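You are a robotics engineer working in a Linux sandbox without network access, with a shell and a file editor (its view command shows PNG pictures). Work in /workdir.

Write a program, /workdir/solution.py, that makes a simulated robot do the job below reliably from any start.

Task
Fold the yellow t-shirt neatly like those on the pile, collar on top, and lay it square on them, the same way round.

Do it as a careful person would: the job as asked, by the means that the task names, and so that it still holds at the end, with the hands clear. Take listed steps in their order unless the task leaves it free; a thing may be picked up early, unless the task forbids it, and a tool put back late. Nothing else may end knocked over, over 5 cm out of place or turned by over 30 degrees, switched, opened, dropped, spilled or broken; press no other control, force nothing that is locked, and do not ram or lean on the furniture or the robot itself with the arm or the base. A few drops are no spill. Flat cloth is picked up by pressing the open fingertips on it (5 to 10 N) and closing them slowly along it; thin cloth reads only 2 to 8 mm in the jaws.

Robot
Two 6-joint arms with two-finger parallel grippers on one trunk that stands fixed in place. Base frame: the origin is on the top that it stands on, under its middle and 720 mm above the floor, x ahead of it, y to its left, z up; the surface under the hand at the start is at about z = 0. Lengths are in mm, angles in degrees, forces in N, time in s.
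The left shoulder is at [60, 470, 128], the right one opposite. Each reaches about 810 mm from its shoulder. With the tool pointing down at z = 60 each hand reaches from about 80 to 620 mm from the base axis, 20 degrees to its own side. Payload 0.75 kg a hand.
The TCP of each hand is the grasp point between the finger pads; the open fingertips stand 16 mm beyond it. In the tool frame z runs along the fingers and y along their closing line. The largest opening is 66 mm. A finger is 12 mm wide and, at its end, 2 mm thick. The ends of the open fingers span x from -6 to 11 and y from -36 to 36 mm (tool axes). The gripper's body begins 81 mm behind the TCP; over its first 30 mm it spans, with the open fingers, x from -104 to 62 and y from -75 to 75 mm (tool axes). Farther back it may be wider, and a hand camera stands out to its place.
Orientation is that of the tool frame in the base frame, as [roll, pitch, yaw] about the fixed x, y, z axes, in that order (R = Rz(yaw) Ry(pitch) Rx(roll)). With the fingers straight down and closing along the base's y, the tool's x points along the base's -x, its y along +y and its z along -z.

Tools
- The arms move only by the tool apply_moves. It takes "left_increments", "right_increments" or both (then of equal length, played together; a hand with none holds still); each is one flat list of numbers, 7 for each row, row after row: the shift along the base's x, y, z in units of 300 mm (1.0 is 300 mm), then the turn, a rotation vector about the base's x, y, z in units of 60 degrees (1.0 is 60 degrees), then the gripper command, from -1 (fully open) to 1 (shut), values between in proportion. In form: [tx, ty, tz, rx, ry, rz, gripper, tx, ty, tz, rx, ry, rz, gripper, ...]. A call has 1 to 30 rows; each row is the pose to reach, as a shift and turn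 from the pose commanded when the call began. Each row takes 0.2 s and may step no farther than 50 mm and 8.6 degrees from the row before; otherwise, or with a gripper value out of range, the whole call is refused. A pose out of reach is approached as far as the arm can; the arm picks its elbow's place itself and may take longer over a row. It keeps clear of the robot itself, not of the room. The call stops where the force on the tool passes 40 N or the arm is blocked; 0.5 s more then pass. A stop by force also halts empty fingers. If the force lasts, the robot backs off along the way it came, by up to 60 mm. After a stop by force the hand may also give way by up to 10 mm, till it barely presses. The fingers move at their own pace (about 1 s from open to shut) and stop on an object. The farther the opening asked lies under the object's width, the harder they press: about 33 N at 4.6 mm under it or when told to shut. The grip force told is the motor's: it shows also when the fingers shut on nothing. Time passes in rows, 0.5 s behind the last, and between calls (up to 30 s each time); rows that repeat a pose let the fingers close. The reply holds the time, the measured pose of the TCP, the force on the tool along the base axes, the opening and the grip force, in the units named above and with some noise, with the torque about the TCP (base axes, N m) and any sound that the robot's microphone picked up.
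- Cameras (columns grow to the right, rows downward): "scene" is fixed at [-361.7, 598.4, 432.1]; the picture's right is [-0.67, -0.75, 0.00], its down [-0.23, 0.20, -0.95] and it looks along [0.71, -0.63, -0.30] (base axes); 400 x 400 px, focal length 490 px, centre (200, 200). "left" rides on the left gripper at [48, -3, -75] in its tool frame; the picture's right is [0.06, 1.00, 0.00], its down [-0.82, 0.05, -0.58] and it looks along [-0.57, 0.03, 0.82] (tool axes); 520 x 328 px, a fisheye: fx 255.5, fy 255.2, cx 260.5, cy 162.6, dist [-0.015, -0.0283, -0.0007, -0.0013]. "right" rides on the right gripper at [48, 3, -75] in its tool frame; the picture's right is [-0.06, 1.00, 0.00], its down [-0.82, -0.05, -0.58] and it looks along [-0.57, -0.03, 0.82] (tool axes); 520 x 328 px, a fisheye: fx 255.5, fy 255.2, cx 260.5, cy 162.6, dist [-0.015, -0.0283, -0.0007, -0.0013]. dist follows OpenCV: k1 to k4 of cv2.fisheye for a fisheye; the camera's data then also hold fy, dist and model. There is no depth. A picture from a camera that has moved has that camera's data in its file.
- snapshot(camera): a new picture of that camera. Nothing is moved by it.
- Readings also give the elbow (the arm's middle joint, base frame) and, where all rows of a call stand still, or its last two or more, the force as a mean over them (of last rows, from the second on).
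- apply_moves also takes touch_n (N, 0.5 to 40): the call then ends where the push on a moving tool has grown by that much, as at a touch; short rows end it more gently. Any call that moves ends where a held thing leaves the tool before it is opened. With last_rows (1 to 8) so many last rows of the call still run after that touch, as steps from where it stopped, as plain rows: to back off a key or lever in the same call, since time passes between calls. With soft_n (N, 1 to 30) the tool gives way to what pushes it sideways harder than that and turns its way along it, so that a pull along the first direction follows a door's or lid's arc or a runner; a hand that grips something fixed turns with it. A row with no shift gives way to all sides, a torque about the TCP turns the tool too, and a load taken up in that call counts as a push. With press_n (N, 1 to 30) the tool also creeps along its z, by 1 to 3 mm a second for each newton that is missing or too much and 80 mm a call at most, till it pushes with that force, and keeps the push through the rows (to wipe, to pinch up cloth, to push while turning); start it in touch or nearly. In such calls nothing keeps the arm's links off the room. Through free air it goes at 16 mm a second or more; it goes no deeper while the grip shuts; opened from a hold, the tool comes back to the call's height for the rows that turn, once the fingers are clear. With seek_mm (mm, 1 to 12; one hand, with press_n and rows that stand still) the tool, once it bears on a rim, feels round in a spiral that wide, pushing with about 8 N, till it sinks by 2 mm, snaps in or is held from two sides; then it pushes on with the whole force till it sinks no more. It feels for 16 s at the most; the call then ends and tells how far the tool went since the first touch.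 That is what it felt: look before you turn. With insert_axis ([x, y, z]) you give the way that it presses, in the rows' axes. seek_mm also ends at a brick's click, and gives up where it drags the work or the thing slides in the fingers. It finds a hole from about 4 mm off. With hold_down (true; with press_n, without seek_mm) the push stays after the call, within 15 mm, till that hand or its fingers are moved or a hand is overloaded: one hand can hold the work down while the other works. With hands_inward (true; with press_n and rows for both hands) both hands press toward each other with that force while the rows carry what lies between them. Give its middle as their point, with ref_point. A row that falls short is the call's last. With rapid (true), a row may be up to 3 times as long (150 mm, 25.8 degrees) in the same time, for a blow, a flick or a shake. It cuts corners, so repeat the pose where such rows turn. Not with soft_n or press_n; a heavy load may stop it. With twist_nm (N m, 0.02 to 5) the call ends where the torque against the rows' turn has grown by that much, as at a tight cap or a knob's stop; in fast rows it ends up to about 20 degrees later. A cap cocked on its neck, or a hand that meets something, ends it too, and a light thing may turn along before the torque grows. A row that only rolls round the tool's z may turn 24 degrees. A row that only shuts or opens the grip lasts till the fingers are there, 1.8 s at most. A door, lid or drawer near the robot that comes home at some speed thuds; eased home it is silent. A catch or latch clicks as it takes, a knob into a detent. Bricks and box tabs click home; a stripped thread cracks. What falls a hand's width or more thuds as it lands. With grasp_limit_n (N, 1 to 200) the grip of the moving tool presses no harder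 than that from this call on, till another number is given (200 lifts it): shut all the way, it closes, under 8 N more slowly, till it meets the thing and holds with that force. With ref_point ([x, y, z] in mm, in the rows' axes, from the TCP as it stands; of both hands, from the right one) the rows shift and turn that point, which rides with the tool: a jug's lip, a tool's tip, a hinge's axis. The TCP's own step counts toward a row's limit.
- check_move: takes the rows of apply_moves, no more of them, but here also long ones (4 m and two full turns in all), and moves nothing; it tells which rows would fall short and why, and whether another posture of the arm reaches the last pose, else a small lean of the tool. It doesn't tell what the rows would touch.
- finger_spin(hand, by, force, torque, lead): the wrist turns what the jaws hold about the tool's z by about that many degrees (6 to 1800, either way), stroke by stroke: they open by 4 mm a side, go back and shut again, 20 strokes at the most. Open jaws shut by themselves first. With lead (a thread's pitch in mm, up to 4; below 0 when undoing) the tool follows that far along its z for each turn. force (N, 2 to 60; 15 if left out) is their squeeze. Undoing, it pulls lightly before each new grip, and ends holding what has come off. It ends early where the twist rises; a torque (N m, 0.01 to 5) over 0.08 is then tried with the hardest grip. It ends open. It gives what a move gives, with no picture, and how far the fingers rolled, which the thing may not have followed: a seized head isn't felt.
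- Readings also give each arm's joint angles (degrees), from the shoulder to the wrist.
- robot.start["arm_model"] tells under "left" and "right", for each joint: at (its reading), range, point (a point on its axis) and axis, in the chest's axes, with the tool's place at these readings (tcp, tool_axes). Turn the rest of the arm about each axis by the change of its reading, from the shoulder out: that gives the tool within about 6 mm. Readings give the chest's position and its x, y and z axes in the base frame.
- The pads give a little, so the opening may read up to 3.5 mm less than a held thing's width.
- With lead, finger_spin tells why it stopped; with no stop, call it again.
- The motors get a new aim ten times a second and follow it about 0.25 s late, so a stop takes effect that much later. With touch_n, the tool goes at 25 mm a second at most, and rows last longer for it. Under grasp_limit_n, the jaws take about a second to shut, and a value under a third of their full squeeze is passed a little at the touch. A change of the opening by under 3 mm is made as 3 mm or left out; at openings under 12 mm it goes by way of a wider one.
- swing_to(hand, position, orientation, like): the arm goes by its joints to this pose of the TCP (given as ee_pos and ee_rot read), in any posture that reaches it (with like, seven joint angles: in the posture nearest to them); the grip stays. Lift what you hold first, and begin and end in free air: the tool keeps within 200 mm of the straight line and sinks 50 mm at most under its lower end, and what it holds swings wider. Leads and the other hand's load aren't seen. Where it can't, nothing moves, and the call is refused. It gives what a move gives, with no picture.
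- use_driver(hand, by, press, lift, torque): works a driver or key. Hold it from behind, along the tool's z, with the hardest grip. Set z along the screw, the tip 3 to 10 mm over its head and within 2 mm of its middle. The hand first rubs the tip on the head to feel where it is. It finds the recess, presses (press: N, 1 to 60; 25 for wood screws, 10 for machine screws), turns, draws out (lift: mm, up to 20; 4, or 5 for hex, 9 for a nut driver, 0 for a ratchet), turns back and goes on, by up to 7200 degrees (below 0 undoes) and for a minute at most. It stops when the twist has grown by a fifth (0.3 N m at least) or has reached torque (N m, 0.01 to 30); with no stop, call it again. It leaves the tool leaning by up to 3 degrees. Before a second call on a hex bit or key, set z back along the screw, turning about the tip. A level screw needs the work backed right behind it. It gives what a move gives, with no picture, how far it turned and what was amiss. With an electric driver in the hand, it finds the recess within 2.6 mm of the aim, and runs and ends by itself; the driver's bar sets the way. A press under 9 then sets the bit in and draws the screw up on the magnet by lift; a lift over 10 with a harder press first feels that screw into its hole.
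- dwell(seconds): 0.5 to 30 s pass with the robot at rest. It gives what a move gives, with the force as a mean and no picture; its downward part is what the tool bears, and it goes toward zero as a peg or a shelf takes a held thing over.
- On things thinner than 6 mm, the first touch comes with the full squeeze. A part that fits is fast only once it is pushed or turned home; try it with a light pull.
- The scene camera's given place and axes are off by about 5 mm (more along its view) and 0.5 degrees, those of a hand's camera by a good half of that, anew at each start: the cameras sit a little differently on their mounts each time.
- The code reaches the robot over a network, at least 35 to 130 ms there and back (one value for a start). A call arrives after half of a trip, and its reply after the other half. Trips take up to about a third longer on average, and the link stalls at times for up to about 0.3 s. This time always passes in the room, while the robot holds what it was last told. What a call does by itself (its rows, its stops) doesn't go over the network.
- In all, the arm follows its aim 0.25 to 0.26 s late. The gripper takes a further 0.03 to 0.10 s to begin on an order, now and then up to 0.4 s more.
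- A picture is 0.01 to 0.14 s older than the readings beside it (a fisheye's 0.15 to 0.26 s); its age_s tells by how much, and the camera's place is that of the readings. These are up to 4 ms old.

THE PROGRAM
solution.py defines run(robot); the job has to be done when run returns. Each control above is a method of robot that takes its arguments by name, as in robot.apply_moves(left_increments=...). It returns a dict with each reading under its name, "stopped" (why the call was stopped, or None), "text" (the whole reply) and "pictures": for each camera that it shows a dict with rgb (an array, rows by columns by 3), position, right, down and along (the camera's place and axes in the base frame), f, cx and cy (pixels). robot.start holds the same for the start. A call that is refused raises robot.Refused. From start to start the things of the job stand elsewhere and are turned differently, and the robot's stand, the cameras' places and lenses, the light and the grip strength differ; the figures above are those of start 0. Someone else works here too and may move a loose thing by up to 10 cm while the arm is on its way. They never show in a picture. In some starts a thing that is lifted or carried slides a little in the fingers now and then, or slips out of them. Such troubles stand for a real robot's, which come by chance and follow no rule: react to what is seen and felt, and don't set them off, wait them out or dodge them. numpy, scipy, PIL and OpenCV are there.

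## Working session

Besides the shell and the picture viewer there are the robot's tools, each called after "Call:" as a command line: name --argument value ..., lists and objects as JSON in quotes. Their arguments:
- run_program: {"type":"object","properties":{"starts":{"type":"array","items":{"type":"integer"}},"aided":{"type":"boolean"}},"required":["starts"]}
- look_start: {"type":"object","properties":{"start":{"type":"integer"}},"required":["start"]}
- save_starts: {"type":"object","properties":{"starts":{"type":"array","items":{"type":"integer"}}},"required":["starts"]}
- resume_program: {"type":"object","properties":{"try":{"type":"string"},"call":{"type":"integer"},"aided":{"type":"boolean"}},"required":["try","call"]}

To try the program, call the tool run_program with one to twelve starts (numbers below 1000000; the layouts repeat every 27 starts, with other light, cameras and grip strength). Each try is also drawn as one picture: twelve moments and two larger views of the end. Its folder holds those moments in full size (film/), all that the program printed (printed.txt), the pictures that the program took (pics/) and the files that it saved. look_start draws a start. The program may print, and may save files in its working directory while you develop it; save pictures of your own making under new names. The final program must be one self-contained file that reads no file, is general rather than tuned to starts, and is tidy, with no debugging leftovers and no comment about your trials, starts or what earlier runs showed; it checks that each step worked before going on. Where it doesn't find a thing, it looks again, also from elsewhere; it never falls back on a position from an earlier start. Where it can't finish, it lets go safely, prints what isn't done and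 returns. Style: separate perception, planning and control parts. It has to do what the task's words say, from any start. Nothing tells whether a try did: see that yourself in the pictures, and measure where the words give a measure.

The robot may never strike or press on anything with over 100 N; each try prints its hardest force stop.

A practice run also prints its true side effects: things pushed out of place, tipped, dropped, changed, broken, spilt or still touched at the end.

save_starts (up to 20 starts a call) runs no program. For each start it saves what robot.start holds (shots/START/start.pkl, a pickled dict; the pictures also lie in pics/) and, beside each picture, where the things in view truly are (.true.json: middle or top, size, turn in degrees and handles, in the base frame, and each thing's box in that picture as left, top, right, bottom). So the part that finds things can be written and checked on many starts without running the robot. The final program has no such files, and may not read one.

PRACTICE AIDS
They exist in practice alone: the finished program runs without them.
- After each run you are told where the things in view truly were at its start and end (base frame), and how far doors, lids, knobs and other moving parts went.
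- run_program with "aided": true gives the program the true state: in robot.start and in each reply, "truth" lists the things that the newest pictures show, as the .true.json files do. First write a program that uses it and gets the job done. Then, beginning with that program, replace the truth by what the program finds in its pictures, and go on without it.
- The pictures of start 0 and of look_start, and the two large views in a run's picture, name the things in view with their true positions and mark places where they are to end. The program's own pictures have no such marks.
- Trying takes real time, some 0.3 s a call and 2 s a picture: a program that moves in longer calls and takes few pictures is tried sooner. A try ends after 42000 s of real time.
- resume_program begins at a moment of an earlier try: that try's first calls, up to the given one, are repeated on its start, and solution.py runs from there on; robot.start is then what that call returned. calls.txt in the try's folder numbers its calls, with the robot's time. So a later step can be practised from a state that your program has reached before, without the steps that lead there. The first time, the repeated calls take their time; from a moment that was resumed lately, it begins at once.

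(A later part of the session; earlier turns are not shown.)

```bash
cd /workdir; cat src/a_geometry.py src/b_perception.py
```

```text
"""Fold the yellow t-shirt like those on the pile and lay it square on them.

The shirt is drawn out of its heap, spread face down, folded at both sides and
in half, and carried to the pile. After every step the hands let go and their
cameras look at the result. Lengths are in mm and angles in degrees.
"""
import contextlib
import functools
import itertools
from collections import namedtuple

import cv2
import numpy as np
from scipy import ndimage
from scipy.optimize import least_squares
from scipy.spatial.transform import Rotation


class Setback(Exception):
    """A step did not work."""


class Unreachable(Setback):
    """A step cannot be done from where things lie; nothing has moved."""


# ---------------------------------------------------------------------------
# Geometry and kinematics
# ---------------------------------------------------------------------------

HANDS = ("left", "right")
SIDE = {"left": 1, "right": -1}
SHOULDER = {hand: np.array([60.0, 470.0 * SIDE[hand], 128.0]) for hand in HANDS}
UPPER_ARM = np.array([59.5, 0.0, 300.0])
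FOREARM = 300.0
WRIST_TO_TIP = 215.7
TCP_TO_TIP = 16.0
FULL_OPENING = 66.0
JOINT_LOW = np.array([-170.0, -100.0, 28.0, -160.0, 12.0, -172.0])
JOINT_HIGH = np.array([170.0, 68.0, 172.0, 160.0, 123.0, 172.0])
UP = np.array([0.0, 0.0, 1.0])

Links = namedtuple("Links", "elbow wrist tip tool roll_axis pitch_axis")


def unit(angle):
    angle = np.radians(angle)
    return np.stack([np.cos(angle), np.sin(angle)], -1)


def heading(vector):
    vector = np.asarray(vector)
    return np.degrees(np.arctan2(vector[..., 1], vector[..., 0]))


def length(vector):
    return np.linalg.norm(vector, axis=-1)


def wrap(angle):
    return (angle + 180.0) % 360.0 - 180.0


def at_height(xy, z):
    xy = np.asarray(xy, float)
    return np.concatenate([xy, np.broadcast_to(z, xy.shape[:-1])[..., None]], -1)


def rotation(vector):
    vector = np.asarray(vector, float)
    matrices = Rotation.from_rotvec(vector.reshape(-1, 3), degrees=True).as_matrix()
    return matrices.reshape(vector.shape + (3,))


def rotation_between(start, end):
    turn = end @ np.swapaxes(start, -1, -2)
    vectors = Rotation.from_matrix(turn.reshape(-1, 3, 3)).as_rotvec(degrees=True)
    return vectors.reshape(turn.shape[:-1])


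def rot_y(angle):
    return rotation(np.multiply.outer(angle, [0.0, 1.0, 0.0]))


def rot_z(angle):
    return rotation(np.multiply.outer(angle, UP))


def tool_axes(yaw, lean):
    """Fingers down and closing across `yaw`, then tipped along the 2-vector `lean`."""
    return rotation(np.cross(at_height(lean, 0.0), UP)) @ rot_z(yaw) @ rot_y(180.0)


def outward(hand, points):
    """Heading from the hand's shoulder to the points."""
    return heading(np.asarray(points)[..., :2] - SHOULDER[hand][:2])


def resample(corners, spacing):
    """Evenly spaced points along a closed polygon."""
    ring = np.vstack([corners, corners[:1]])
    way = np.r_[0.0, np.cumsum(length(np.diff(ring, axis=0)))]
    steps = np.arange(0.0, way[-1], spacing)
    return np.stack([np.interp(steps, way, column) for column in ring.T], -1)


def forward(hand, joints):
    q = np.moveaxis(np.asarray(joints, float), -1, 0)
    upper = rot_z(q[0]) @ rot_y(q[1])
    fore = upper @ rot_y(q[2])
    rolled = fore @ rot_z(q[3])
    tool = rolled @ rot_y(q[4]) @ rot_z(q[5])
    elbow = SHOULDER[hand] + upper @ UPPER_ARM
    wrist = elbow + FOREARM * fore[..., 2]
    tip = wrist + WRIST_TO_TIP * tool[..., 2]
    return Links(elbow, wrist, tip, tool, fore[..., 2], rolled[..., 1])


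def inverse(hand, tip, tool):
    """Elbow-up joint angles for a fingertip pose; out of reach, the arm comes out straight."""
    wrist = tip - WRIST_TO_TIP * tool[..., 2] - SHOULDER[hand]
    upper = length(UPPER_ARM)
    cosine = (length(wrist) ** 2 - upper ** 2 - FOREARM ** 2) / (2 * upper * FOREARM)
    bend = np.arccos(np.clip(cosine, -1.0, 1.0))
    crank = np.arctan2(UPPER_ARM[0], UPPER_ARM[2])
    shoulder = np.degrees(np.arctan2(length(wrist[..., :2]), wrist[..., 2]) - crank
                          - np.arctan2(FOREARM * np.sin(bend), upper + FOREARM * np.cos(bend)))
    waist, elbow = heading(wrist), np.degrees(bend + crank)
    rest = np.swapaxes(rot_z(waist) @ rot_y(shoulder + elbow), -1, -2) @ tool
    pitch = np.degrees(np.arccos(np.clip(rest[..., 2, 2], -1.0, 1.0)))
    spin = np.degrees(np.arctan2(rest[..., 2, 1], -rest[..., 2, 0]))
    return np.stack([waist, shoulder, elbow, heading(rest[..., 2]), pitch, spin], -1)


def joint_margin(joints):
    return np.minimum(joints - JOINT_LOW, JOINT_HIGH - joints).min(-1)


def leading(hand, joints):
    """Aims that run ahead of a joint path by as much as shoulder and elbow give way, most when they lift."""
    lifting = [np.zeros(2)]
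    for step in np.diff(joints[:, 1:3], axis=0):
        lifting.append(np.clip(lifting[-1] - step / 1.6, 0.0, 1.0))
    shoulder, elbow = np.transpose(lifting)
    reach = length((forward(hand, joints).wrist - SHOULDER[hand])[:, :2])
    aims = joints.copy()
    aims[:, 1] -= reach / 500.0 * (0.4 + 1.45 * shoulder)
    aims[:, 2] -= 0.3 + 0.9 * elbow
    return aims


class Arm:
    """Relates an arm's joint readings to where its fingertips and camera truly are."""

    # Joint offsets, shift of the base, turn and shift of the camera on its mount.
    SPREAD = np.array([1, 1, 1, 3, 3, 3, 3, 3, 3, 0.3, 0.3, 0.3, 3, 3, 3], float)
    WRIST_DROOP = 0.5

    def __init__(self, hand):
        self.hand = hand
        self.errors = np.zeros(len(self.SPREAD))

    def droop(self, joints):
        links = forward(self.hand, joints)
        torque = np.cross(UP, links.tool[..., 2]) * self.WRIST_DROOP
        droop = np.zeros(np.shape(joints))
        droop[..., 3] = (torque * links.roll_axis).sum(-1)
        droop[..., 4] = (torque * links.pitch_axis).sum(-1)
        return droop

    def links(self, joints, errors=None):
        errors = self.errors if errors is None else errors
        links = forward(self.hand, joints + errors[..., :6] + self.droop(joints))
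        return links._replace(tip=links.tip + errors[..., 6:9])

    def joints(self, tip, tool):
        joints = inverse(self.hand, tip - self.errors[6:9], tool)
        return joints - self.errors[:6] - self.droop(joints)


# ---------------------------------------------------------------------------
# Perception: pictures, calibration and the top view
# ---------------------------------------------------------------------------

CELL = 2.5
FINGERFUL = 480.0
PINCH_OPENING, SWEEP = 46.0, 20.0
LEAST_SIDE_ROOM = 600.0
GRID_ORIGIN = np.array([-220.0, -640.0])
GRID = GRID_ORIGIN + CELL * np.moveaxis(np.indices((420, 512)), 0, -1)


def to_cells(xy):
    return (np.asarray(xy) - GRID_ORIGIN) / CELL


def lookup(image, cells):
    cells = np.asarray(cells, float)
    values = ndimage.map_coordinates(image, cells.reshape(-1, 2).T, order=1, mode="nearest")
    return values.reshape(cells.shape[:-1])


def signed_distance(mask):
    """Distance in cells from the mask's border, negative inside."""
    return np.where(mask, 0.5 - ndimage.distance_transform_edt(mask),
                    ndimage.distance_transform_edt(~mask) - 0.5)


def largest_patch(mask):
    labels, count = ndimage.label(ndimage.binary_opening(mask))
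    if not count:
        return np.zeros_like(mask)
    return ndimage.binary_fill_holes(labels == np.bincount(labels.ravel())[1:].argmax() + 1)


def border(mask):
    contours, _ = cv2.findContours(mask.astype(np.uint8), cv2.RETR_EXTERNAL, cv2.CHAIN_APPROX_NONE)
    return GRID_ORIGIN + CELL * max(contours, key=len)[:, 0, ::-1]


def blur(image, sigma):
    return cv2.GaussianBlur(image.astype(np.float32), (0, 0), sigma)


def detail(image, valid, fine, coarse):
    """Band-pass filter that ignores what lies outside `valid`."""
    def smooth(sigma):
        return blur(image * valid, sigma) / (blur(valid, sigma) + 1e-4)
    return (smooth(fine) - smooth(coarse)) * valid


class View:
    """A picture of a hand's camera, sorted by colour, with the camera's pose."""

    # Turn and shift of the camera that the arm's model does not explain.
    SPREAD = np.array([0.3, 0.3, 0.3, 2.5, 2.5, 2.5])

    def __init__(self, arm, picture, joints):
        self.arm, self.picture, self.joints = arm, picture, joints
        read = forward(arm.hand, joints)
        self.mount_place = (np.asarray(picture["position"]) - read.tip) @ read.tool
        self.mount_axes = np.array([picture[k] for k in ("right", "down", "along")]) @ read.tool
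        self.play = np.zeros(len(self.SPREAD))
        self.sort_colours(np.asarray(picture["rgb"]))

    def sort_colours(self, rgb):
        logs = np.log(blur(rgb, 0.7) + 6.0)
        chroma = logs[..., [0, 2]] - logs[..., [1]]
        dark = logs.max(-1) < np.log(70.0)
        fingers = dark & (logs.max(-1) > np.log(30.0))
        if fingers.any():
            chroma -= np.median(chroma[fingers], 0)
        red, blue = chroma[..., 0], chroma[..., 1]
        grey = ndimage.binary_opening((length(chroma) < 0.11) | (dark & (blue > -0.4)), iterations=2)
        self.open = ~ndimage.binary_dilation(grey, iterations=3)
        self.yellow = (blue < -0.45) & (red > -0.05) & (red < -blue)
        self.table = ndimage.binary_erosion((red < -0.09) & (blue > -0.35) & ~dark, iterations=2)
        self.coloured = (red > 0.27) & ~self.yellow & (blue > -0.45)
        self.brightness = np.log(rgb[..., :2].mean(-1) + 6.0)

    def pose(self, change=None):
        """The camera's place and axes, for any changes to the arm's errors and the play."""
        values = np.r_[self.arm.errors, self.play] + (0.0 if change is None else change)
        links = self.arm.links(self.joints, values[..., :15])
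        offset = links.tool @ (self.mount_place + values[..., 12:15])[..., None]
        turn = rotation(values[..., 15:18]) @ links.tool @ rotation(values[..., 9:12])
        return links.tip + offset[..., 0] + values[..., 18:], self.mount_axes @ np.swapaxes(turn, -1, -2)

    def doubt(self):
        """How far the play may be from nothing; wider for a view that has proved to be far off."""
        return self.SPREAD * max(1.0, (length(self.play / self.SPREAD) / 2.5) ** 2)

    def rays(self, points):
        place, axes = self.pose()
        return (points - place) @ axes.T

    def ground(self, rays):
        """Where rays meet the table, and how that depends on the pose's parameters."""
        step = 0.01
        place, axes = self.pose(np.vstack([np.zeros(21), step * np.eye(21)]))
        way = rays @ axes
        spots = place[:, None, :2] - way[..., :2] * place[:, None, 2:] / way[..., 2:]
        return spots[0], np.moveaxis(spots[1:] - spots[0], 0, -1) / step

    def sample(self, points, *images):
        """The images' values where a grid of points shows; zero outside the picture."""
        lens, rays = self.picture, self.rays(points)
        radius = length(rays[..., :2]) + 1e-9
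        angle = np.arctan2(radius, rays[..., 2])
        bent = angle * np.polyval(np.r_[np.asarray(lens["dist"])[::-1], 1.0], angle ** 2)
        scale = np.where(angle < 1.1, bent, 100.0) / radius
        columns = (lens["cx"] + lens["f"] * scale * rays[..., 0]).astype(np.float32)
        rows = (lens["cy"] + lens["fy"] * scale * rays[..., 1]).astype(np.float32)
        return [cv2.remap(image.astype(np.float32), columns, rows, cv2.INTER_LINEAR) for image in images]

    def weight(self, points):
        """How well the points are seen: most from near by and from straight above."""
        way = self.pose()[0] - points
        return (way[..., 2] / length(way)) ** 4 * (400.0 / length(way)) ** 2

    def texture(self):
        """The table's mottling seen from above, and where it is seen."""
        image, table = self.sample(at_height(GRID, 0.0), blur(self.brightness, 0.7), self.table)
        valid = (table > 0.99).astype(np.float32)
        grain = detail(image, valid, 1.0, 5.0)
        if valid.any():
            grain /= 1.5 * np.median(np.abs(grain[valid > 0])) + 1e-9
        energy = blur(np.minimum(grain ** 2, 100.0), 3.5)
        return (grain / np.sqrt(1.0 + energy ** 2 / 4)).astype(np.float32), valid


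def match_textures(first, second, search, half=18, spacing=26):
    """Table points of the first texture, and where the second one shows them."""
    size = 2 * half + 1
    usable = (cv2.blur(first[1], (size, size)) > 0.9) & (cv2.blur(second[1], (size, size)) > 0.6)
    padded = np.pad(second[0], search + half)
    pairs = []
    for row, column in np.argwhere(usable[half:-half:spacing, half:-half:spacing]) * spacing + half:
        patch = first[0][row - half:row + half + 1, column - half:column + half + 1]
        window = padded[row:row + size + 2 * search, column:column + size + 2 * search]
        scores = cv2.matchTemplate(window, patch, cv2.TM_CCOEFF_NORMED)
        _, best, _, (j, i) = cv2.minMaxLoc(scores)
        if best > 0.5 and 0 < min(i, j) and max(i, j) < 2 * search:
            before, after = scores[[i - 1, i], [j, j - 1]], scores[[i + 1, i], [j, j + 1]]
            peak = [i, j] + 0.5 * (before - after) / (before + after - 2 * best - 1e-6)
            pairs.append([[row, column], peak + [row - search, column - search]])
    pairs = np.array(pairs, np.float32).reshape(-1, 2, 2)
    if len(pairs) < 5:
        return None
    _, agree = cv2.estimateAffine2D(pairs[:, 0].copy(), pairs[:, 1].copy(), ransacReprojThreshold=2.5)
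    if agree is None or agree.sum() < 5:
        return None
    return at_height(GRID_ORIGIN + CELL * pairs[agree[:, 0] > 0].transpose(1, 0, 2), 0.0)


def robust_rows(misfit, slope, scale):
    """Weighted rows of a least-squares problem in which points that fit badly count little."""
    weight = 0.5 / np.sqrt(1.0 + (length(misfit) / scale) ** 2)
    return (misfit * weight[:, None]).ravel(), (slope * weight[:, None, None]).reshape(misfit.size, -1)


def calibrate(arms, views):
    """Find the arms' errors from how the table's mottling lines up between the views."""
    owners = [(arms[hand], "errors") for hand in HANDS] + [(view, "play") for view in views]
    ends = np.cumsum([len(owner.SPREAD) for owner, _ in owners])
    slots = np.split(np.arange(ends[-1]), ends[:-1])
    columns = [np.r_[slots[HANDS.index(view.arm.hand)], slot] for view, slot in zip(views, slots[2:])]
    for search in (36, 12, 4):
        textures = [view.texture() for view in views]
        ties = []
        for i, j in itertools.combinations(range(len(views)), 2):
            points = match_textures(textures[i], textures[j], search)
            if points is not None:
                ties.append((i, views[i].rays(points[0]), j, views[j].rays(points[1])))
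        for scale in (30.0, 8.0, 2.0):
            values = np.concatenate([getattr(*owner) for owner in owners])
            doubt = np.concatenate([Arm.SPREAD] * 2 + [view.doubt() for view in views])
            normal, gradient = np.diag(doubt ** -2.0), values / doubt ** 2
            for i, rays_i, j, rays_j in ties:
                (spots_i, slope_i), (spots_j, slope_j) = views[i].ground(rays_i), views[j].ground(rays_j)
                slope = np.zeros(spots_i.shape + values.shape)
                slope[..., columns[i]] += slope_i
                slope[..., columns[j]] -= slope_j
                misfit, slope = robust_rows(spots_i - spots_j, slope, scale)
                normal += slope.T @ slope
                gradient += slope.T @ misfit
            values -= np.linalg.solve(normal, gradient)
            for owner, slot in zip(owners, slots):
                setattr(*owner, values[slot])
    if len(ties) < len(views):
        raise Setback("the cameras' views of the table do not line up")


def table_texture(views):
    """The table's mottling from all views, as a reference for later ones."""
    grains, valids = zip(*(view.texture() for view in views))
    weights = np.array([valid * view.weight(at_height(GRID, 0.0)) for valid, view in zip(valids, views)])
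    grain = (weights * grains).sum(0) / (weights.sum(0) + 1e-6)
    return grain.astype(np.float32), (weights.sum(0) > 0.02).astype(np.float32)


def register(view, reference):
    """Refine a view's pose against the table's mottling."""
    points = match_textures(view.texture(), reference, 12, spacing=13)
    if points is None:
        return
    rays = view.rays(points[0])
    for scale in (8.0, 2.0, 2.0):
        spots, slope = view.ground(rays)
        misfit, slope = robust_rows(spots - points[1, :, :2], slope[..., 15:], scale)
        view.play = view.play - np.linalg.solve(slope.T @ slope + np.diag(view.doubt() ** -2.0),
                                                slope.T @ misfit + view.play / view.doubt() ** 2)


def vote(views, colour, points):
    """The share of the views that show a colour at a grid of points, and their total weight."""
    votes, total = 0.0, 0.0
    for view in views:
        shown, visible = view.sample(points, getattr(view, colour), view.open)
        weight = view.weight(points) * (visible > 0.99)
        votes, total = votes + weight * shown, total + weight
    return votes / (total + 1e-9), total


class Outline:
    """The yellow shirt seen from above, taken to lie at a given height."""

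    def __init__(self, views, height):
        self.views, self.height = views, height
        share, weight = vote(views, "yellow", at_height(GRID, height))
        seen = weight > 0.04
        nearest_seen = ndimage.distance_transform_edt(~seen, return_distances=False, return_indices=True)
        self.mask = largest_patch(blur((share > 0.65)[tuple(nearest_seen)], 1.0) > 0.5)
        if (self.mask & seen).sum() * CELL ** 2 < 5000:
            raise Setback("the yellow shirt is not in view")
        self.field = CELL * signed_distance(self.mask)
        self.points = resample(border(self.mask), 4.0)
        self.centre = GRID[self.mask].mean(0)
        self.area = self.mask.sum() * CELL ** 2
        self.poorly_seen = (lookup(weight, to_cells(self.points)) < 0.4).mean()

    def distance(self, xy):
        return lookup(self.field, to_cells(xy))

    def corners(self, reach=45.0):
        """The outline's corners, sharpest first, as (point, inward heading, opening angle)."""
        steps = int(reach / 4.0)
        before = np.roll(self.points, steps, 0) - self.points
        after = np.roll(self.points, -steps, 0) - self.points
        angle = np.abs(wrap(heading(before) - heading(after)))
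        inward = heading(before / length(before)[:, None] + after / length(after)[:, None])
        angle[self.distance(self.points + 8.0 * unit(inward)) > 0] = 180.0
        sharpest = angle <= ndimage.minimum_filter1d(angle, steps + 1, mode="wrap")
        found = sorted(np.flatnonzero(sharpest & (angle < 140)), key=lambda i: angle[i])
        return [Corner(self.points[i], inward[i], angle[i]) for i in found]

    def long_box(self, near_heading):
        """The rectangle round the outline that runs along its long axis."""
        axis = heading(np.linalg.eigh(np.cov(GRID[self.mask].T))[1][:, 1])
        return Box.along(self.points, near_heading + wrap(2 * (axis - near_heading)) / 2)

    def spot(self, point, inward):
        return pinch_spot(lambda xy: self.distance(xy) < 0, point, inward)

    def grip(self, corner):
        """A pinch that closes across the tip of a corner."""
        return Grip(self.spot(corner.point, corner.inward), corner.inward, corner.inward + 90.0)

    def edge_grip(self, corner, closing, over):
        """A pinch near a corner that sweeps the cloth's edge along `closing` against the inner finger."""
        return Grip(self.spot(corner.point, corner.inward), corner.inward, closing, SWEEP, over)

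    def shoulder_grip(self, strip, side):
        """A pinch at the right (side 1) or left (-1) shoulder of a shirt whose sides are folded in."""
        corner, closing = self.outermost(strip.heading - 45.0 * side), strip.heading + 180.0 - 15.0 * side
        return Grip(self.spot(corner.point, corner.inward) + 2.0 * unit(closing), corner.inward, closing,
                    SWEEP + 2.0, strip.heading + 180.0, 3.0, PINCH_OPENING + 4.0)

    def side_grip(self, packet, side, opening):
        """A pinch through all layers at the right (side 1) or left (-1) edge of a folded shirt, below its collar."""
        level = np.abs(packet.local(self.points)[:, 1] - packet.length / 2 + 70.0) < 5.0
        edge = self.outermost(packet.heading - 90.0 * side, level)
        return Grip(edge.point + (opening / 2 - 10.0) * unit(edge.inward), edge.inward,
                    packet.heading + 180.0 - 80.0 * side, opening / 2 - 11.0, packet.heading + 180.0, 9.0, opening)

    def outermost(self, toward, among=slice(None)):
        """The corner that stands out farthest along a heading, among some of the outline's points."""
        points = self.points[among]
        if not len(points):
            raise Unreachable("the shirt has no edge where it is to be pinched")
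        return Corner(points[np.argmax(points @ unit(toward))], toward + 180.0)

    def shift_in(self, view, fingers, grip):
        """How far from its place in this outline a view from just above shows the spot to pinch."""
        def is_cloth(xy):
            return view.sample(at_height(xy, self.height), view.yellow & ~fingers)[0] > 0.5

        shift = pinch_spot(is_cloth, grip.point, grip.inward) - self.spot(grip.point, grip.inward)
        if length(shift) > 25.0:
            raise Setback("the shirt is no longer where it was seen")
        return shift


Corner = namedtuple("Corner", "point inward angle", defaults=(90.0,))

# A pinch at `point`: the fingers close along `closing` while the hand moves that way by `sweep`.
# `over` is the heading along which the cloth is then turned over, if it is.
# The inner finger presses on cloth of some `thickness`; the outer one reaches down beside it.
Grip = namedtuple("Grip", "point inward closing sweep over thickness opening",
                  defaults=(0.0, 0.0, 0.0, PINCH_OPENING))


def pinch_spot(is_cloth, point, inward, radius=60.0, step=1.25):
    """The middle of the fingerful of cloth near `point` that stands out farthest against `inward`."""
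    steps = np.arange(-radius, radius + step, step)
    patch = np.stack(np.meshgrid(steps, steps, indexing="ij"), -1)
    cloth = patch[ndimage.binary_opening(is_cloth(point + patch), iterations=2)]
    count = int(FINGERFUL / step ** 2)
    if len(cloth) < 2 * count:
        raise Setback("the shirt is not where it was expected")
    depth = cloth @ unit(inward) + (cloth @ unit(inward + 90.0)) ** 2 / 150.0
    return point + cloth[np.argsort(depth)[:count]].mean(0)


class Box(namedtuple("Box", "centre heading width length")):
    """A rectangle on the table; its length runs along `heading`."""

    @classmethod
    def around(cls, points, near_heading):
        angle = cv2.minAreaRect(points.astype(np.float32))[2]
        return cls.along(points, near_heading + (angle - near_heading + 45.0) % 90.0 - 45.0)

    @classmethod
    def along(cls, points, angle):
        axes = unit(np.array([angle - 90.0, angle]))
        low, high = (points @ axes.T).min(0), (points @ axes.T).max(0)
        return cls((low + high) / 2 @ axes, angle, *(high - low))

    def place(self, local):
        return self.centre + np.asarray(local) @ unit(np.array([self.heading - 90.0, self.heading]))

    def corners(self):
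        return self.place(np.array([[1, 1], [-1, 1], [-1, -1], [1, -1]]) * [self.width / 2, self.length / 2])

    def local(self, xy):
        return (xy - self.centre) @ unit(np.array([self.heading - 90.0, self.heading])).T

    def distance(self, xy):
        beyond = np.abs(self.local(xy)) - [self.width / 2, self.length / 2]
        return length(np.maximum(beyond, 0.0)) + np.minimum(beyond.max(-1), 0.0)


def neckline_strength(views, colour, top, toward, height):
    """How clearly the dark seam of a front neckline shows in the middle below the collar's top at `top`."""
    patch = at_height(Box(top, toward, 0.0, 0.0).place(np.moveaxis(np.mgrid[-90:91:2.0, -120:21:2.0], 0, -1)), height)
    grain, total = 0.0, 1e-12
    for view in views:
        image, valid = view.sample(patch, view.brightness, getattr(view, colour) & view.open)
        valid = ndimage.binary_erosion(valid > 0.99, iterations=2)
        weight = valid * view.weight(patch) ** 5
        grain, total = grain + weight * detail(image, valid, 1.0, 4.0), total + weight
    middle, depth, half_width, rise, slant = (grid.reshape(-1, 1) for grid in np.meshgrid(
        np.arange(-18.0, 19.0, 2.0), np.arange(48.0, 83.0, 2.0), [35.0, 44.0], [15.0, 22.0, 29.0], [-5.0, 0.0, 5.0]))
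    along = np.linspace(-1.0, 1.0, 41)
    seams = np.stack([middle + half_width * along, rise * np.abs(along) ** 2.3 + slant * along - depth], -1)
    return np.percentile(-lookup(grain / total, (seams + [90.0, 120.0]) / 2.0), 35, axis=1).max()


def collar_box(views, colour, points, height):
    """The rectangle round a folded shirt, headed to the end where its neckline shows, and how clearly it does."""
    boxes = [Box.around(points, angle) for angle in (0.0, 90.0, 180.0, -90.0)]
    strengths = [neckline_strength(views, colour, box.place([0.0, box.length / 2]), box.heading, height)
                 for box in boxes]
    return boxes[int(np.argmax(strengths))], max(strengths)


def pile_border(views, top):
    share, weight = vote(views, "coloured", at_height(GRID, top - 10.0))
    patch = largest_patch((share > 0.6) & (weight > 0.05))
    if patch.sum() * CELL ** 2 < 15000:
        raise Setback("the pile is not in view")
    return resample(border(patch), 4.0)


def find_pile(views):
    """The top shirt of the pile as a Box headed to its collar, and the pile's height."""
    share, weight = vote(views, "coloured", at_height(GRID, 30.0))
    patch = largest_patch((share > 0.5) & (weight > 0.05))
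    if patch.sum() * CELL ** 2 < 15000:
        raise Setback("the pile is not in view")
    around = ndimage.find_objects(ndimage.binary_dilation(patch, iterations=20).astype(int))[0]

    def disagreement(height):
        share, weight = vote(views, "coloured", at_height(GRID[around], height))
        return (share * (1 - share) * (weight > 0.05)).sum()

    height = min(np.arange(10.0, 100.0, 3.0), key=disagreement)
    return collar_box(views, "coloured", pile_border(views, height + 10.0), height + 10.0)[0], height + 10.0


def follow_pile(views, pile, top):
    """The pile where the views show it; None unless they show all of it."""
    try:
        seen = Box.around(pile_border(views, top), pile.heading)
    except Setback:
        return None
    if max(abs(seen.width - pile.width), abs(seen.length - pile.length)) > 10.0:
        return None
    return pile._replace(centre=seen.centre, heading=seen.heading)


def find_walls(views):
    """The table's far and side edges, as outward normals and their distances from the origin."""
    count = sum(view.sample(at_height(GRID, 0.0), view.table)[0] > 0.9 for view in views)
    hull = cv2.convexHull(border(largest_patch(count >= 2)).astype(np.float32))[:, 0]
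    normals = unit(np.arange(-90.0, 91.0, 2.0))
    return normals, np.maximum((hull @ normals.T).max(0), LEAST_SIDE_ROOM * np.abs(normals[:, 1]))
```

```bash
cd /workdir; cat src/d_planning.py
```

```text
# ---------------------------------------------------------------------------
# Planning: free space and the hands' paths
# ---------------------------------------------------------------------------

# Balls that cover a hand: place from the fingertips in tool axes, and radius.
HAND_BALLS = np.array([
    [0, -36, -4, 8], [0, 36, -4, 8], [0, -42, -55, 18], [0, 42, -55, 18],
    [0, -52, -112, 26], [0, 0, -112, 28], [0, 52, -112, 26], [45, 0, -100, 22],
    [-76, 0, -130, 32], [-35, 0, -140, 32], [0, 0, -165, 36], [0, 0, -215, 36]], float)
BALL_RADII = np.r_[HAND_BALLS[:, 3], [30.0] * 4]
FINGER_BALLS = 4
BALL_TRAVEL = np.outer(np.sign(HAND_BALLS[:, 1]) * (np.arange(len(HAND_BALLS)) < FINGER_BALLS), [0.0, 0.5, 0.0])
POST_FOOT_RADIUS, POST_RADIUS, POST_SLOPE = 55.0, 22.0, 0.3
# The post's foot and the arms' bases as upright blocks: x, y, half side, radius of the corners and height.
BLOCKS = [(0.0, 0.0, 0.0, POST_FOOT_RADIUS, 45.0), (0.0, 0.0, 0.0, 42.0, 100.0),
          *((*SHOULDER[hand][:2], *block) for hand in HANDS for block in [(115.0, 0.0, 99.0), (0.0, 58.0, 160.0)])]
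ELBOW_RADIUS, HAND_GAP = 55.0, 30.0
HOVER, PILE_MARGIN = 45.0, 30.0

# A waypoint: the turn counts from the pinch, the pace is in mm a row, and a rest ends a leg.
# `flipped` tells how far the pinched cloth is turned over; `lean` tips the tool.
# The fingers let go with the last waypoint's `opening`.
Way = namedtuple("Way", "point height turn pace rest flipped lean opening",
                 defaults=(0.0, 40.0, False, 0.0, (0.0, 0.0), PINCH_OPENING))
Stance = namedtuple("Stance", "cost closing yaw tilt")
Path = namedtuple("Path", "tips tools")
Carry = namedtuple("Carry", "grips paths paces rests opening")


def balls(links, opening=FULL_OPENING):
    places = HAND_BALLS[:, :3] + np.multiply.outer(opening - FULL_OPENING, BALL_TRAVEL)
    hand = links.tip[..., None, :] + places @ np.swapaxes(links.tool, -1, -2)
    share = np.array([0.15, 0.3, 0.45, 0.6])[:, None]
    forearm = links.wrist[..., None, :] * (1 - share) + links.elbow[..., None, :] * share
    return np.concatenate([hand, forearm], -2)


def gap_between(first, second, opening=FULL_OPENING):
    """The free distance between two arms' hands and forearms."""
    distances = length(balls(first, opening)[..., :, None, :] - balls(second, opening)[..., None, :, :])
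    return (distances - BALL_RADII[:, None] - BALL_RADII).min((-1, -2))


def robot_distance(points):
    """How far points are from the robot's post and from the bases of its arms."""
    xy, z = points[..., :2], points[..., 2]
    free = length(xy + np.maximum(z - 80.0, 0.0)[..., None] * [POST_SLOPE, 0.0]) - POST_RADIUS
    for x, y, half, radius, height in BLOCKS:
        beside = np.maximum(length(np.maximum(np.abs(xy - [x, y]) - half, 0.0)) - radius, 0.0)
        free = np.minimum(free, np.hypot(beside, np.maximum(z - height, 0.0)))
    return free


def swept(grip):
    return grip.point + grip.sweep * unit(grip.closing)


def cant(grip):
    """How far the hand tips so that its inner finger stands as much higher as the cloth is thick."""
    return np.degrees(grip.thickness / grip.opening)


def pinching_tool(grip, stance):
    lean = np.asarray(stance.tilt)[..., None] * unit(stance.yaw) + cant(grip) * unit(stance.closing)
    return tool_axes(stance.yaw, lean)


def view_pose(hand, tip, lean, spin):
    toward = outward(hand, tip)
    return np.array(tip, float), tool_axes(toward + SIDE[hand] * spin, lean * unit(toward))


class Room:
    """What the hands keep clear of: the table, the walls, the robot's post and the pile."""

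    def __init__(self):
        self.walls = unit(np.array([-90.0, 90.0])), np.full(2, LEAST_SIDE_ROOM)
        self.pile, self.pile_top = None, 0.0

    def wall_distance(self, xy):
        normals, distances = self.walls
        return (distances - xy @ normals.T).min(-1)

    def surface(self, xy, margin=0.0):
        if self.pile is None:
            return np.zeros(np.shape(xy)[:-1])
        return self.pile_top * (self.pile.distance(xy) < margin)

    def clearance(self, links, opening=FULL_OPENING):
        """The least free distance round an arm; only the fingers may touch down."""
        centres = balls(links, opening)
        xy, z = centres[..., :2], centres[..., 2]
        free = np.minimum(self.wall_distance(xy), robot_distance(centres)) - BALL_RADII - 10.0
        above = z - self.surface(xy, BALL_RADII) - BALL_RADII
        elbow = self.wall_distance(links.elbow[..., :2]) - ELBOW_RADIUS
        return np.min([free.min(-1), above[..., FINGER_BALLS:].min(-1), elbow], 0)


class Planner:
    """Chooses how the hands stand to pinch the cloth and how they lean as they carry it."""

    LEANS = np.arange(-45.0, 101.0, 5.0)

    def __init__(self, arms, room):
        self.arms, self.room = arms, room

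    def links(self, hand, tips, tools):
        return self.arms[hand].links(self.arms[hand].joints(tips, tools))

    def feasible(self, hand, tips, tools, opening=FULL_OPENING):
        joints = self.arms[hand].joints(tips, tools)
        return (joint_margin(joints) > 0) & (self.room.clearance(self.arms[hand].links(joints), opening) > 0)

    def stances(self, hand, grip, floor):
        """The stances in which the hand can pinch, best first."""
        skew, flip, tilt = (grid.ravel() for grid in np.meshgrid(
            np.arange(-90.0, 90.0, 10.0), [0.0, 180.0], np.arange(-42.0, 43.0, 7.0)))
        yaw = grip.closing - 90.0 + skew + flip
        tools = pinching_tool(grip, Stance(0.0, grip.closing + skew, yaw, tilt))
        usable = np.all([self.feasible(hand, at_height(grip.point, floor + z), tools) for z in (0.0, HOVER)], 0)
        cost = (np.abs(skew) + np.maximum(np.abs(skew) - 45.0, 0.0) + 0.5 * np.abs(tilt)
                + 7.0 * (1.0 - unit(yaw - grip.inward)[:, 0]))
        order = np.flatnonzero(usable)[np.argsort(cost[usable])]
        return [Stance(cost[i], grip.closing + skew[i], yaw[i], tilt[i]) for i in order]

    def path(self, hand, grip, stance, samples, openings, other_arm=None):
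        """The path through the samples that leans the tool as little as the arm and the other arm allow, or None."""
        tips = samples[:, :3].copy()
        tips[0, :2] = grip.point + grip.sweep * unit(stance.closing)
        yaws = stance.yaw + samples[:, 3] + samples[:, 4] * wrap(2 * (grip.over - stance.closing))
        travelled = np.r_[0.0, np.cumsum(length(np.diff(tips, axis=0)))]
        kept = (np.clip(1.0 - travelled / 300.0, 0.0, 1.0)[:, None] * stance.tilt * unit(yaws)
                + cant(grip) * unit(stance.closing + samples[:, 3]) + samples[:, 5:])
        radial = unit(outward(hand, tips))
        tools = tool_axes(yaws[:, None], kept[:, None] + self.LEANS[:, None] * radial[:, None])
        cost = np.where(self.feasible(hand, tips[:, None], tools, openings[:, None]), np.abs(self.LEANS), np.inf)
        if other_arm:
            gap = gap_between(self.links(hand, tips[:, None], tools), Links(*(part[:, None] for part in other_arm)),
                              openings[:, None])
            cost += np.maximum(HAND_GAP + 6.0 - gap, 0.0) ** 2
        change = np.abs(self.LEANS[:, None] - self.LEANS)
        change = np.where(change <= 10.0, change ** 2, np.inf)
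        total, choices = np.where(self.LEANS == 0.0, 0.0, np.inf), []
        for row in cost[1:]:
            choices.append((total + change).argmin(1))
            total = (total + change).min(1) + row
        if not np.isfinite(total.min()):
            return None
        steps = [total.argmin()]
        for choice in reversed(choices):
            steps.append(choice[steps[-1]])
        leans = self.LEANS[steps[::-1]]
        leans = np.where(leans < 0.0, leans, ndimage.maximum_filter1d(leans, 3))
        leans = ndimage.uniform_filter1d(leans, 3)
        leans[0] = 0.0
        path = Path(tips, tool_axes(yaws, kept + leans[:, None] * radial))
        joints = self.arms[hand].joints(*path)
        return path if np.abs(np.diff(joints, axis=0)).max() < 30.0 and joint_margin(joints).min() > -3.0 else None

    def carry(self, grips, ways):
        """Plan pinching as `grips` tell and going along `ways`; the last leg is that of the opened hands."""
        floors = {hand: float(self.room.surface(grip.point, PILE_MARGIN)) + grip.thickness / 2
                  for hand, grip in grips.items()}
        marks = {hand: np.array([[*swept(grip), floors[hand], 0.0, 0.0, 0.0, 0.0]]
                                + [[*way.point, way.height, way.turn, way.flipped, *way.lean] for way in ways[hand]])
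                 for hand, grip in grips.items()}
        stretches = np.max([length(np.diff(mark, axis=0) * [1, 1, 1, 3, 200, 3, 3]) for mark in marks.values()], 0)
        counts = np.ceil(stretches / 20.0 + 1e-6).astype(int)
        stops = np.r_[0, np.cumsum(counts)]
        samples = {hand: np.stack([np.interp(np.arange(stops[-1] + 1), stops, column) for column in mark.T], -1)
                   for hand, mark in marks.items()}
        lead = next(iter(ways.values()))
        paces = np.repeat([way.pace for way in lead], counts)
        rests = [0] + [stop for stop, way in zip(stops[1:], lead) if way.rest]
        openings = np.where(np.arange(stops[-1] + 1) < rests[-2], 12.0, lead[-1].opening)

        @functools.lru_cache(None)
        def alone(hand, stance):
            return self.path(hand, grips[hand], stance, samples[hand], openings)

        def pinch_poses(hand, stance):
            tips, tools = alone(hand, stance)
            return Path(np.array([at_height(grips[hand].point, floors[hand]), tips[0]]), tools[[0, 0]])

        def together(choice):
            paths = {hand: alone(hand, stance) for hand, stance in choice.items()}
            for other, hand in itertools.permutations(grips, 2):
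                if not self.apart(paths, openings):
                    paths[hand] = self.path(hand, grips[hand], choice[hand], samples[hand], openings,
                                            self.links(other, *paths[other])) or paths[hand]
            return paths if self.apart(paths, openings) else None

        stances = [[(hand, stance) for stance in self.stances(hand, grips[hand], floors[hand])[:60]] for hand in grips]
        choices = sorted(itertools.product(*stances), key=lambda choice: sum(stance.cost for _, stance in choice))
        possible = (dict(choice) for choice in choices if all(alone(*entry) for entry in choice)
                    and self.apart({entry[0]: pinch_poses(*entry) for entry in choice}, np.array([FULL_OPENING, 12.0])))
        best, least = None, np.inf
        for choice in itertools.islice(possible, 40):
            cost = sum(stance.cost for stance in choice.values())
            if cost >= least:
                break
            paths = together(choice)
            if paths:
                leans = np.degrees(np.arccos([min(-path.tools[rests[-2], 2, 2], 1.0) for path in paths.values()]))
                cost += np.sum(np.maximum(leans - 45.0, 0.0))
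                if cost < least:
                    best, least = Carry(grips, paths, paces, rests, lead[-1].opening), cost
        if best is None:
            raise Unreachable("the hands cannot reach that far")
        return best

    def apart(self, paths, opening=FULL_OPENING):
        return len(paths) < 2 or gap_between(*(self.links(hand, *paths[hand]) for hand in HANDS), opening).min() > HAND_GAP

    def parked(self, hand):
        return self.arms[hand].joints(*view_pose(hand, (340, 380 * SIDE[hand], 280), 15, 90))

    def leg(self, starts, ends):
        """How crowded a straight joint move of both arms is, and its paths, with the hands' spins timed best."""
        share = np.linspace(0.0, 1.0, 31)[:, None]
        timings = [np.hstack([share] * 5 + [spin])
                   for spin in (share, np.minimum(2 * share, 1.0), np.maximum(2 * share - 1, 0.0))]
        options = [[starts[hand] + timing * (ends[hand] - starts[hand]) for timing in timings] for hand in HANDS]

        def crowding(pair):
            links = [self.arms[hand].links(joints) for hand, joints in zip(HANDS, pair)]
            spare = [gap_between(*links) - HAND_GAP, *(self.room.clearance(arm) for arm in links)]
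            return (np.minimum(spare, 0.0) ** 2).sum()

        best = min(itertools.product(*options), key=crowding)
        return crowding(best), best

    def route(self, starts, ends):
        """Joint paths of both arms through free air: at once, one after the other, or with one parked between."""
        detours = [[]] + [[{**starts, hand: ends[hand]}] for hand in HANDS] \
            + [[{**pose, hand: self.parked(hand)} for pose in (starts, ends)] for hand in HANDS]
        routes = []
        for stops in detours:
            legs = [self.leg(*pair) for pair in zip([starts] + stops, stops + [ends])]
            routes.append((sum(crowding for crowding, _ in legs), [paths for _, paths in legs]))
            if routes[-1][0] < 50.0:
                break
        return dict(zip(HANDS, np.concatenate(min(routes, key=lambda route: route[0])[1], 1)))


# ---------------------------------------------------------------------------
# Planning: what to do with the cloth
# ---------------------------------------------------------------------------

REACH = 725.0
PINCH_DEPTH = 14.0
SLEEVE_GAP = 446.0
SLEEVE_HANG, HEM_HANG = 315.0, 410.0
SAG, DRAWN = 100.0, 105.0
LET_GO, RETREAT = 5.0, 60.0
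FOLD_ROUND = 10.0
AHEAD = 7.0
LEAST_OPENING = 30.0


def choose_placement(room, width):
    """Where the flat shirt is to lie so that the hands reach all its folds with most to spare."""
    x, y, toward = (grid.ravel() for grid in np.meshgrid(
        np.arange(240.0, 480.0, 8.0), np.arange(-20.0, 240.0, 8.0), np.arange(85.0, 128.0, 2.5)))
    centres = np.stack([x, y], -1)
    axes = unit(np.stack([toward - 90.0, toward], -1))

    def place(*points):
        return centres[:, None] + np.array(points) @ axes

    def reach(hand, *points):
        return REACH - length(place(*points) - SHOULDER[hand][:2])

    near = np.array([-1, 1])
    hem, sleeve = HEM + PINCH_DEPTH * unit(HEM_INWARD), SLEEVE + PINCH_DEPTH * unit(SLEEVE_INWARD)
    hung = hem + [0.0, HEM_HANG + 20.0]
    outline = place(*SHIRT.points[::3])
    margins = [reach("right", hem, hem * near), reach("left", sleeve),
               reach("left", [width / 2 - 12.0, hem[1]]) + 15.0, reach("right", [12.0 - width / 2, 185.0]),
               room.wall_distance(place(hem, sleeve)) - 45.0,
               room.pile.distance(outline) - 5.0, room.pile.distance(place(hem * near)) - 45.0,
               length(outline) - POST_FOOT_RADIUS - 20.0, length(place(sleeve * near)) - 125.0,
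               reach("right", hung * near) - 10.0]
    best = np.hstack(margins).min(1).argmax()
    return Shape(centres[best], toward[best])


def letting_go(last, floor, comb=(0.0, 0.0)):
    """Come to rest over the end of a way, open, move on by `comb` to flatten the pinched cloth, and rise."""
    last = last._replace(height=floor + LET_GO, pace=22.0, rest=False)
    combed = last._replace(point=last.point + comb)
    return [last._replace(rest=True), combed, combed._replace(height=floor + RETREAT, pace=40.0, rest=True)]


def dragging(room, grip, escape, extra_turn):
    """Pull a corner out toward `escape`, let the shirt hang from it and trail it over the table."""
    start = np.array([260.0, -10.0])
    toward = next((angle for angle in np.arange(50.0, 90.0, 2.0)
                   if room.wall_distance(start + 470.0 * unit(angle)) > 110.0), 90.0)
    turn = wrap(toward + 180.0 - grip.inward) + extra_turn
    clear = grip.point + 80.0 * unit(escape)
    floor = float(room.surface(grip.point, PILE_MARGIN))
    return [Way(grip.point + 20.0 * unit(escape), 2 * floor + 35.0), Way(clear, 3 * floor + 100.0),
            Way(0.8 * clear + 0.2 * start, 300.0, 0.4 * turn, 45.0), Way(start, 520.0, turn, 45.0, True),
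            Way(start + 60.0 * unit(toward), 450.0, turn, 35.0), Way(start + 430.0 * unit(toward), 60.0, turn, 45.0),
            *letting_go(Way(start + 470.0 * unit(toward), 0.0, turn), 0.0)]


def far_pair(outline, held):
    """A corner that a hand has just let go, and a far one that hung from it.

    Hung from one hand, the other sleeve trails on the outer side; hung from two, it is the sharpest corner below.
    """
    def promise(pair):
        anchor, corner = pair
        return length(corner.point - anchor.point) + (0.6 * corner.point[0] if len(held) == 1 else -4.0 * corner.angle)

    corners = outline.corners()
    anchors = [min(corners, key=lambda corner: length(corner.point - point)) for point in held]
    pairs = [(anchor, corner) for anchor in anchors for corner in corners
             if length(corner.point - anchor.point) > (380.0 if len(held) == 1 else 300.0) and length(corner.point - held).min() > 150.0]
    return max(pairs, key=promise, default=None)


def span(points):
    """The middle, heading and length of the line from the right hand's point to the left's."""
    across = points["left"] - points["right"]
    return points["right"] + across / 2, 90.0 + wrap(heading(across) - 90.0), length(across)


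def hanging(room, grips, tops, height, closings=None, flipped=0.0, lean=np.zeros(2)):
    """Lift the cloth with both hands until it hangs free, and bring them over `tops`.

    The hands end up closing along `closings` if they are given; the left one ends up tipped by `lean`.
    """
    first, last = span({hand: swept(grip) for hand, grip in grips.items()}), span(tops)
    ways = {}
    for hand, grip in grips.items():
        turn = last[1] - first[1]
        if closings:
            turn += wrap(2 * (closings[hand] - grip.closing - turn)) / 2
        ways[hand] = [Way(swept(grip), float(room.surface(grip.point, PILE_MARGIN)) + 40.0, pace=30.0,
                          flipped=0.2 * flipped)]
        for share, lift, pace in [(0.1, 0.55, 45.0), (0.3, 0.95, 45.0), (0.57, 1.0, 45.0), (0.85, 1.0, 45.0),
                                  (1.0, 1.0, 30.0)]:
            middle, across, gap = (a + share * (b - a) for a, b in zip(first, last))
            ways[hand].append(Way(middle + SIDE[hand] * gap / 2 * unit(across), lift * height, share * turn,
                                  pace, share == 1.0, 0.5 * flipped, share * lean * (hand == "left")))
    return ways


def laying(room, grips, ends, toward, hang, drag, closings=None, flipped=0.0, comb=0.0):
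    """Let the shirt hang from both hands, and draw it out on the table along `toward` to end at `ends`."""
    forth = unit(toward)
    ways = hanging(room, grips, {hand: end - (hang + drag - 20.0) * forth for hand, end in ends.items()},
                   hang + 25.0, closings, flipped)
    for hand, way in ways.items():
        low = Way(ends[hand] - (drag + 25.0) * forth, 40.0, way[-1].turn, flipped=flipped)
        way += [way[-1]._replace(point=way[-1].point + 40.0 * forth, height=hang - 25.0, rest=False),
                low, *letting_go(low._replace(point=ends[hand]), 0.0, comb * forth)]
    return ways


def lowering(first, last, forth, hang, floor):
    """Lay cloth that hangs at one waypoint down along `forth` up to another, without pulling it over its bed."""
    return [Way(last.point - (1.0 - ahead) * hang * forth, floor + rise * hang, last.turn, 30.0, False,
                first.flipped + ahead * (last.flipped - first.flipped),
                first.lean + ahead * np.subtract(last.lean, first.lean))
            for ahead, rise in [(0.0, 1.0), (0.3, 0.78), (0.6, 0.52), (0.85, 0.28)]]


def stacking(room, grips, packet, dodge, comb):
    """Let the folded shirt hang from its collar's end, and lay it on the pile from its folded edge on.

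    The left hand tips by `dodge` to get round the robot's post. Close to the robot the fingers open less.
    """
    forth = unit(room.pile.heading)
    spots = {hand: packet.local(swept(grip)) for hand, grip in grips.items()}
    hang = np.mean([spot[1] for spot in spots.values()]) + packet.length / 2

    def spare(point):
        return robot_distance(at_height(point, room.pile_top)) - 22.0

    aside = np.clip(LEAST_OPENING / 2 - spare(room.pile.place(spots["right"])), 0.0, 12.0)
    ends = {hand: room.pile.place(spot + [-aside, AHEAD]) for hand, spot in spots.items()}
    opening = np.clip(2.0 * min(map(spare, ends.values())), LEAST_OPENING, PINCH_OPENING)
    ways = hanging(room, grips, {hand: end - (hang - 10.0) * forth for hand, end in ends.items()},
                   room.pile_top + hang + 25.0, lean=-dodge * forth)
    for hand, way in ways.items():
        last = Way(ends[hand], 0.0, way[-1].turn, lean=0.3 * way[-1].lean, opening=opening)
        stroke = np.clip(spare(last.point) - opening / 2, 0.0, comb) * -unit(grips[hand].closing + last.turn)
        way += [*lowering(way[-1], last, forth, hang - 10.0, room.pile_top + 5.0),
                *letting_go(last, room.pile_top + 12.0, stroke)]
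    return ways


def halving(grip, strip, size):
    """Lift the strip by a shoulder, which draws its hem within easy reach, and lay the shoulder on the hem.

    The upper half comes out `size` long.
    """
    forth, start = -unit(strip.heading), swept(grip)
    across, along = strip.local(start)
    upper = size - (strip.length / 2 - along)
    top = Way(start - 10.0 * forth, SAG + DRAWN, pace=35.0, rest=True, flipped=0.5)
    aside = 6.0 * np.sign(across) * unit(strip.heading - 90.0)
    last = Way(start + aside + (2 * upper + FOLD_ROUND - DRAWN) * forth, 0.0, flipped=1.0)
    return [Way(top.point, 40.0, pace=30.0, flipped=0.2), top,
            *lowering(top, last, forth, upper, 10.0), *letting_go(last, 12.0, 45.0 * forth)]


def folding(grip, frame, fold):
    """A low arc that rolls the cloth over until its folded edge lies on the fold line."""
    beyond, normal = beyond_fold(frame.local(grip.point), *fold)
    start, end = swept(grip), grip.point + (2 * beyond - 4.0) * (frame.place(-normal) - frame.centre)
    top = min(37.0 + 0.28 * length(end - start), 90.0)
    arc = [(0.06, 0.55, 0.2), (0.25, 0.9, 0.45), (0.5, 1.0, 0.7), (0.75, 0.85, 0.9), (0.93, 0.6, 1.0)]
    return [*(Way(start + share * (end - start), rise * top, pace=32.0, flipped=flipped)
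              for share, rise, flipped in arc), *letting_go(Way(end, 0.0, flipped=1.0), 7.0)]
```

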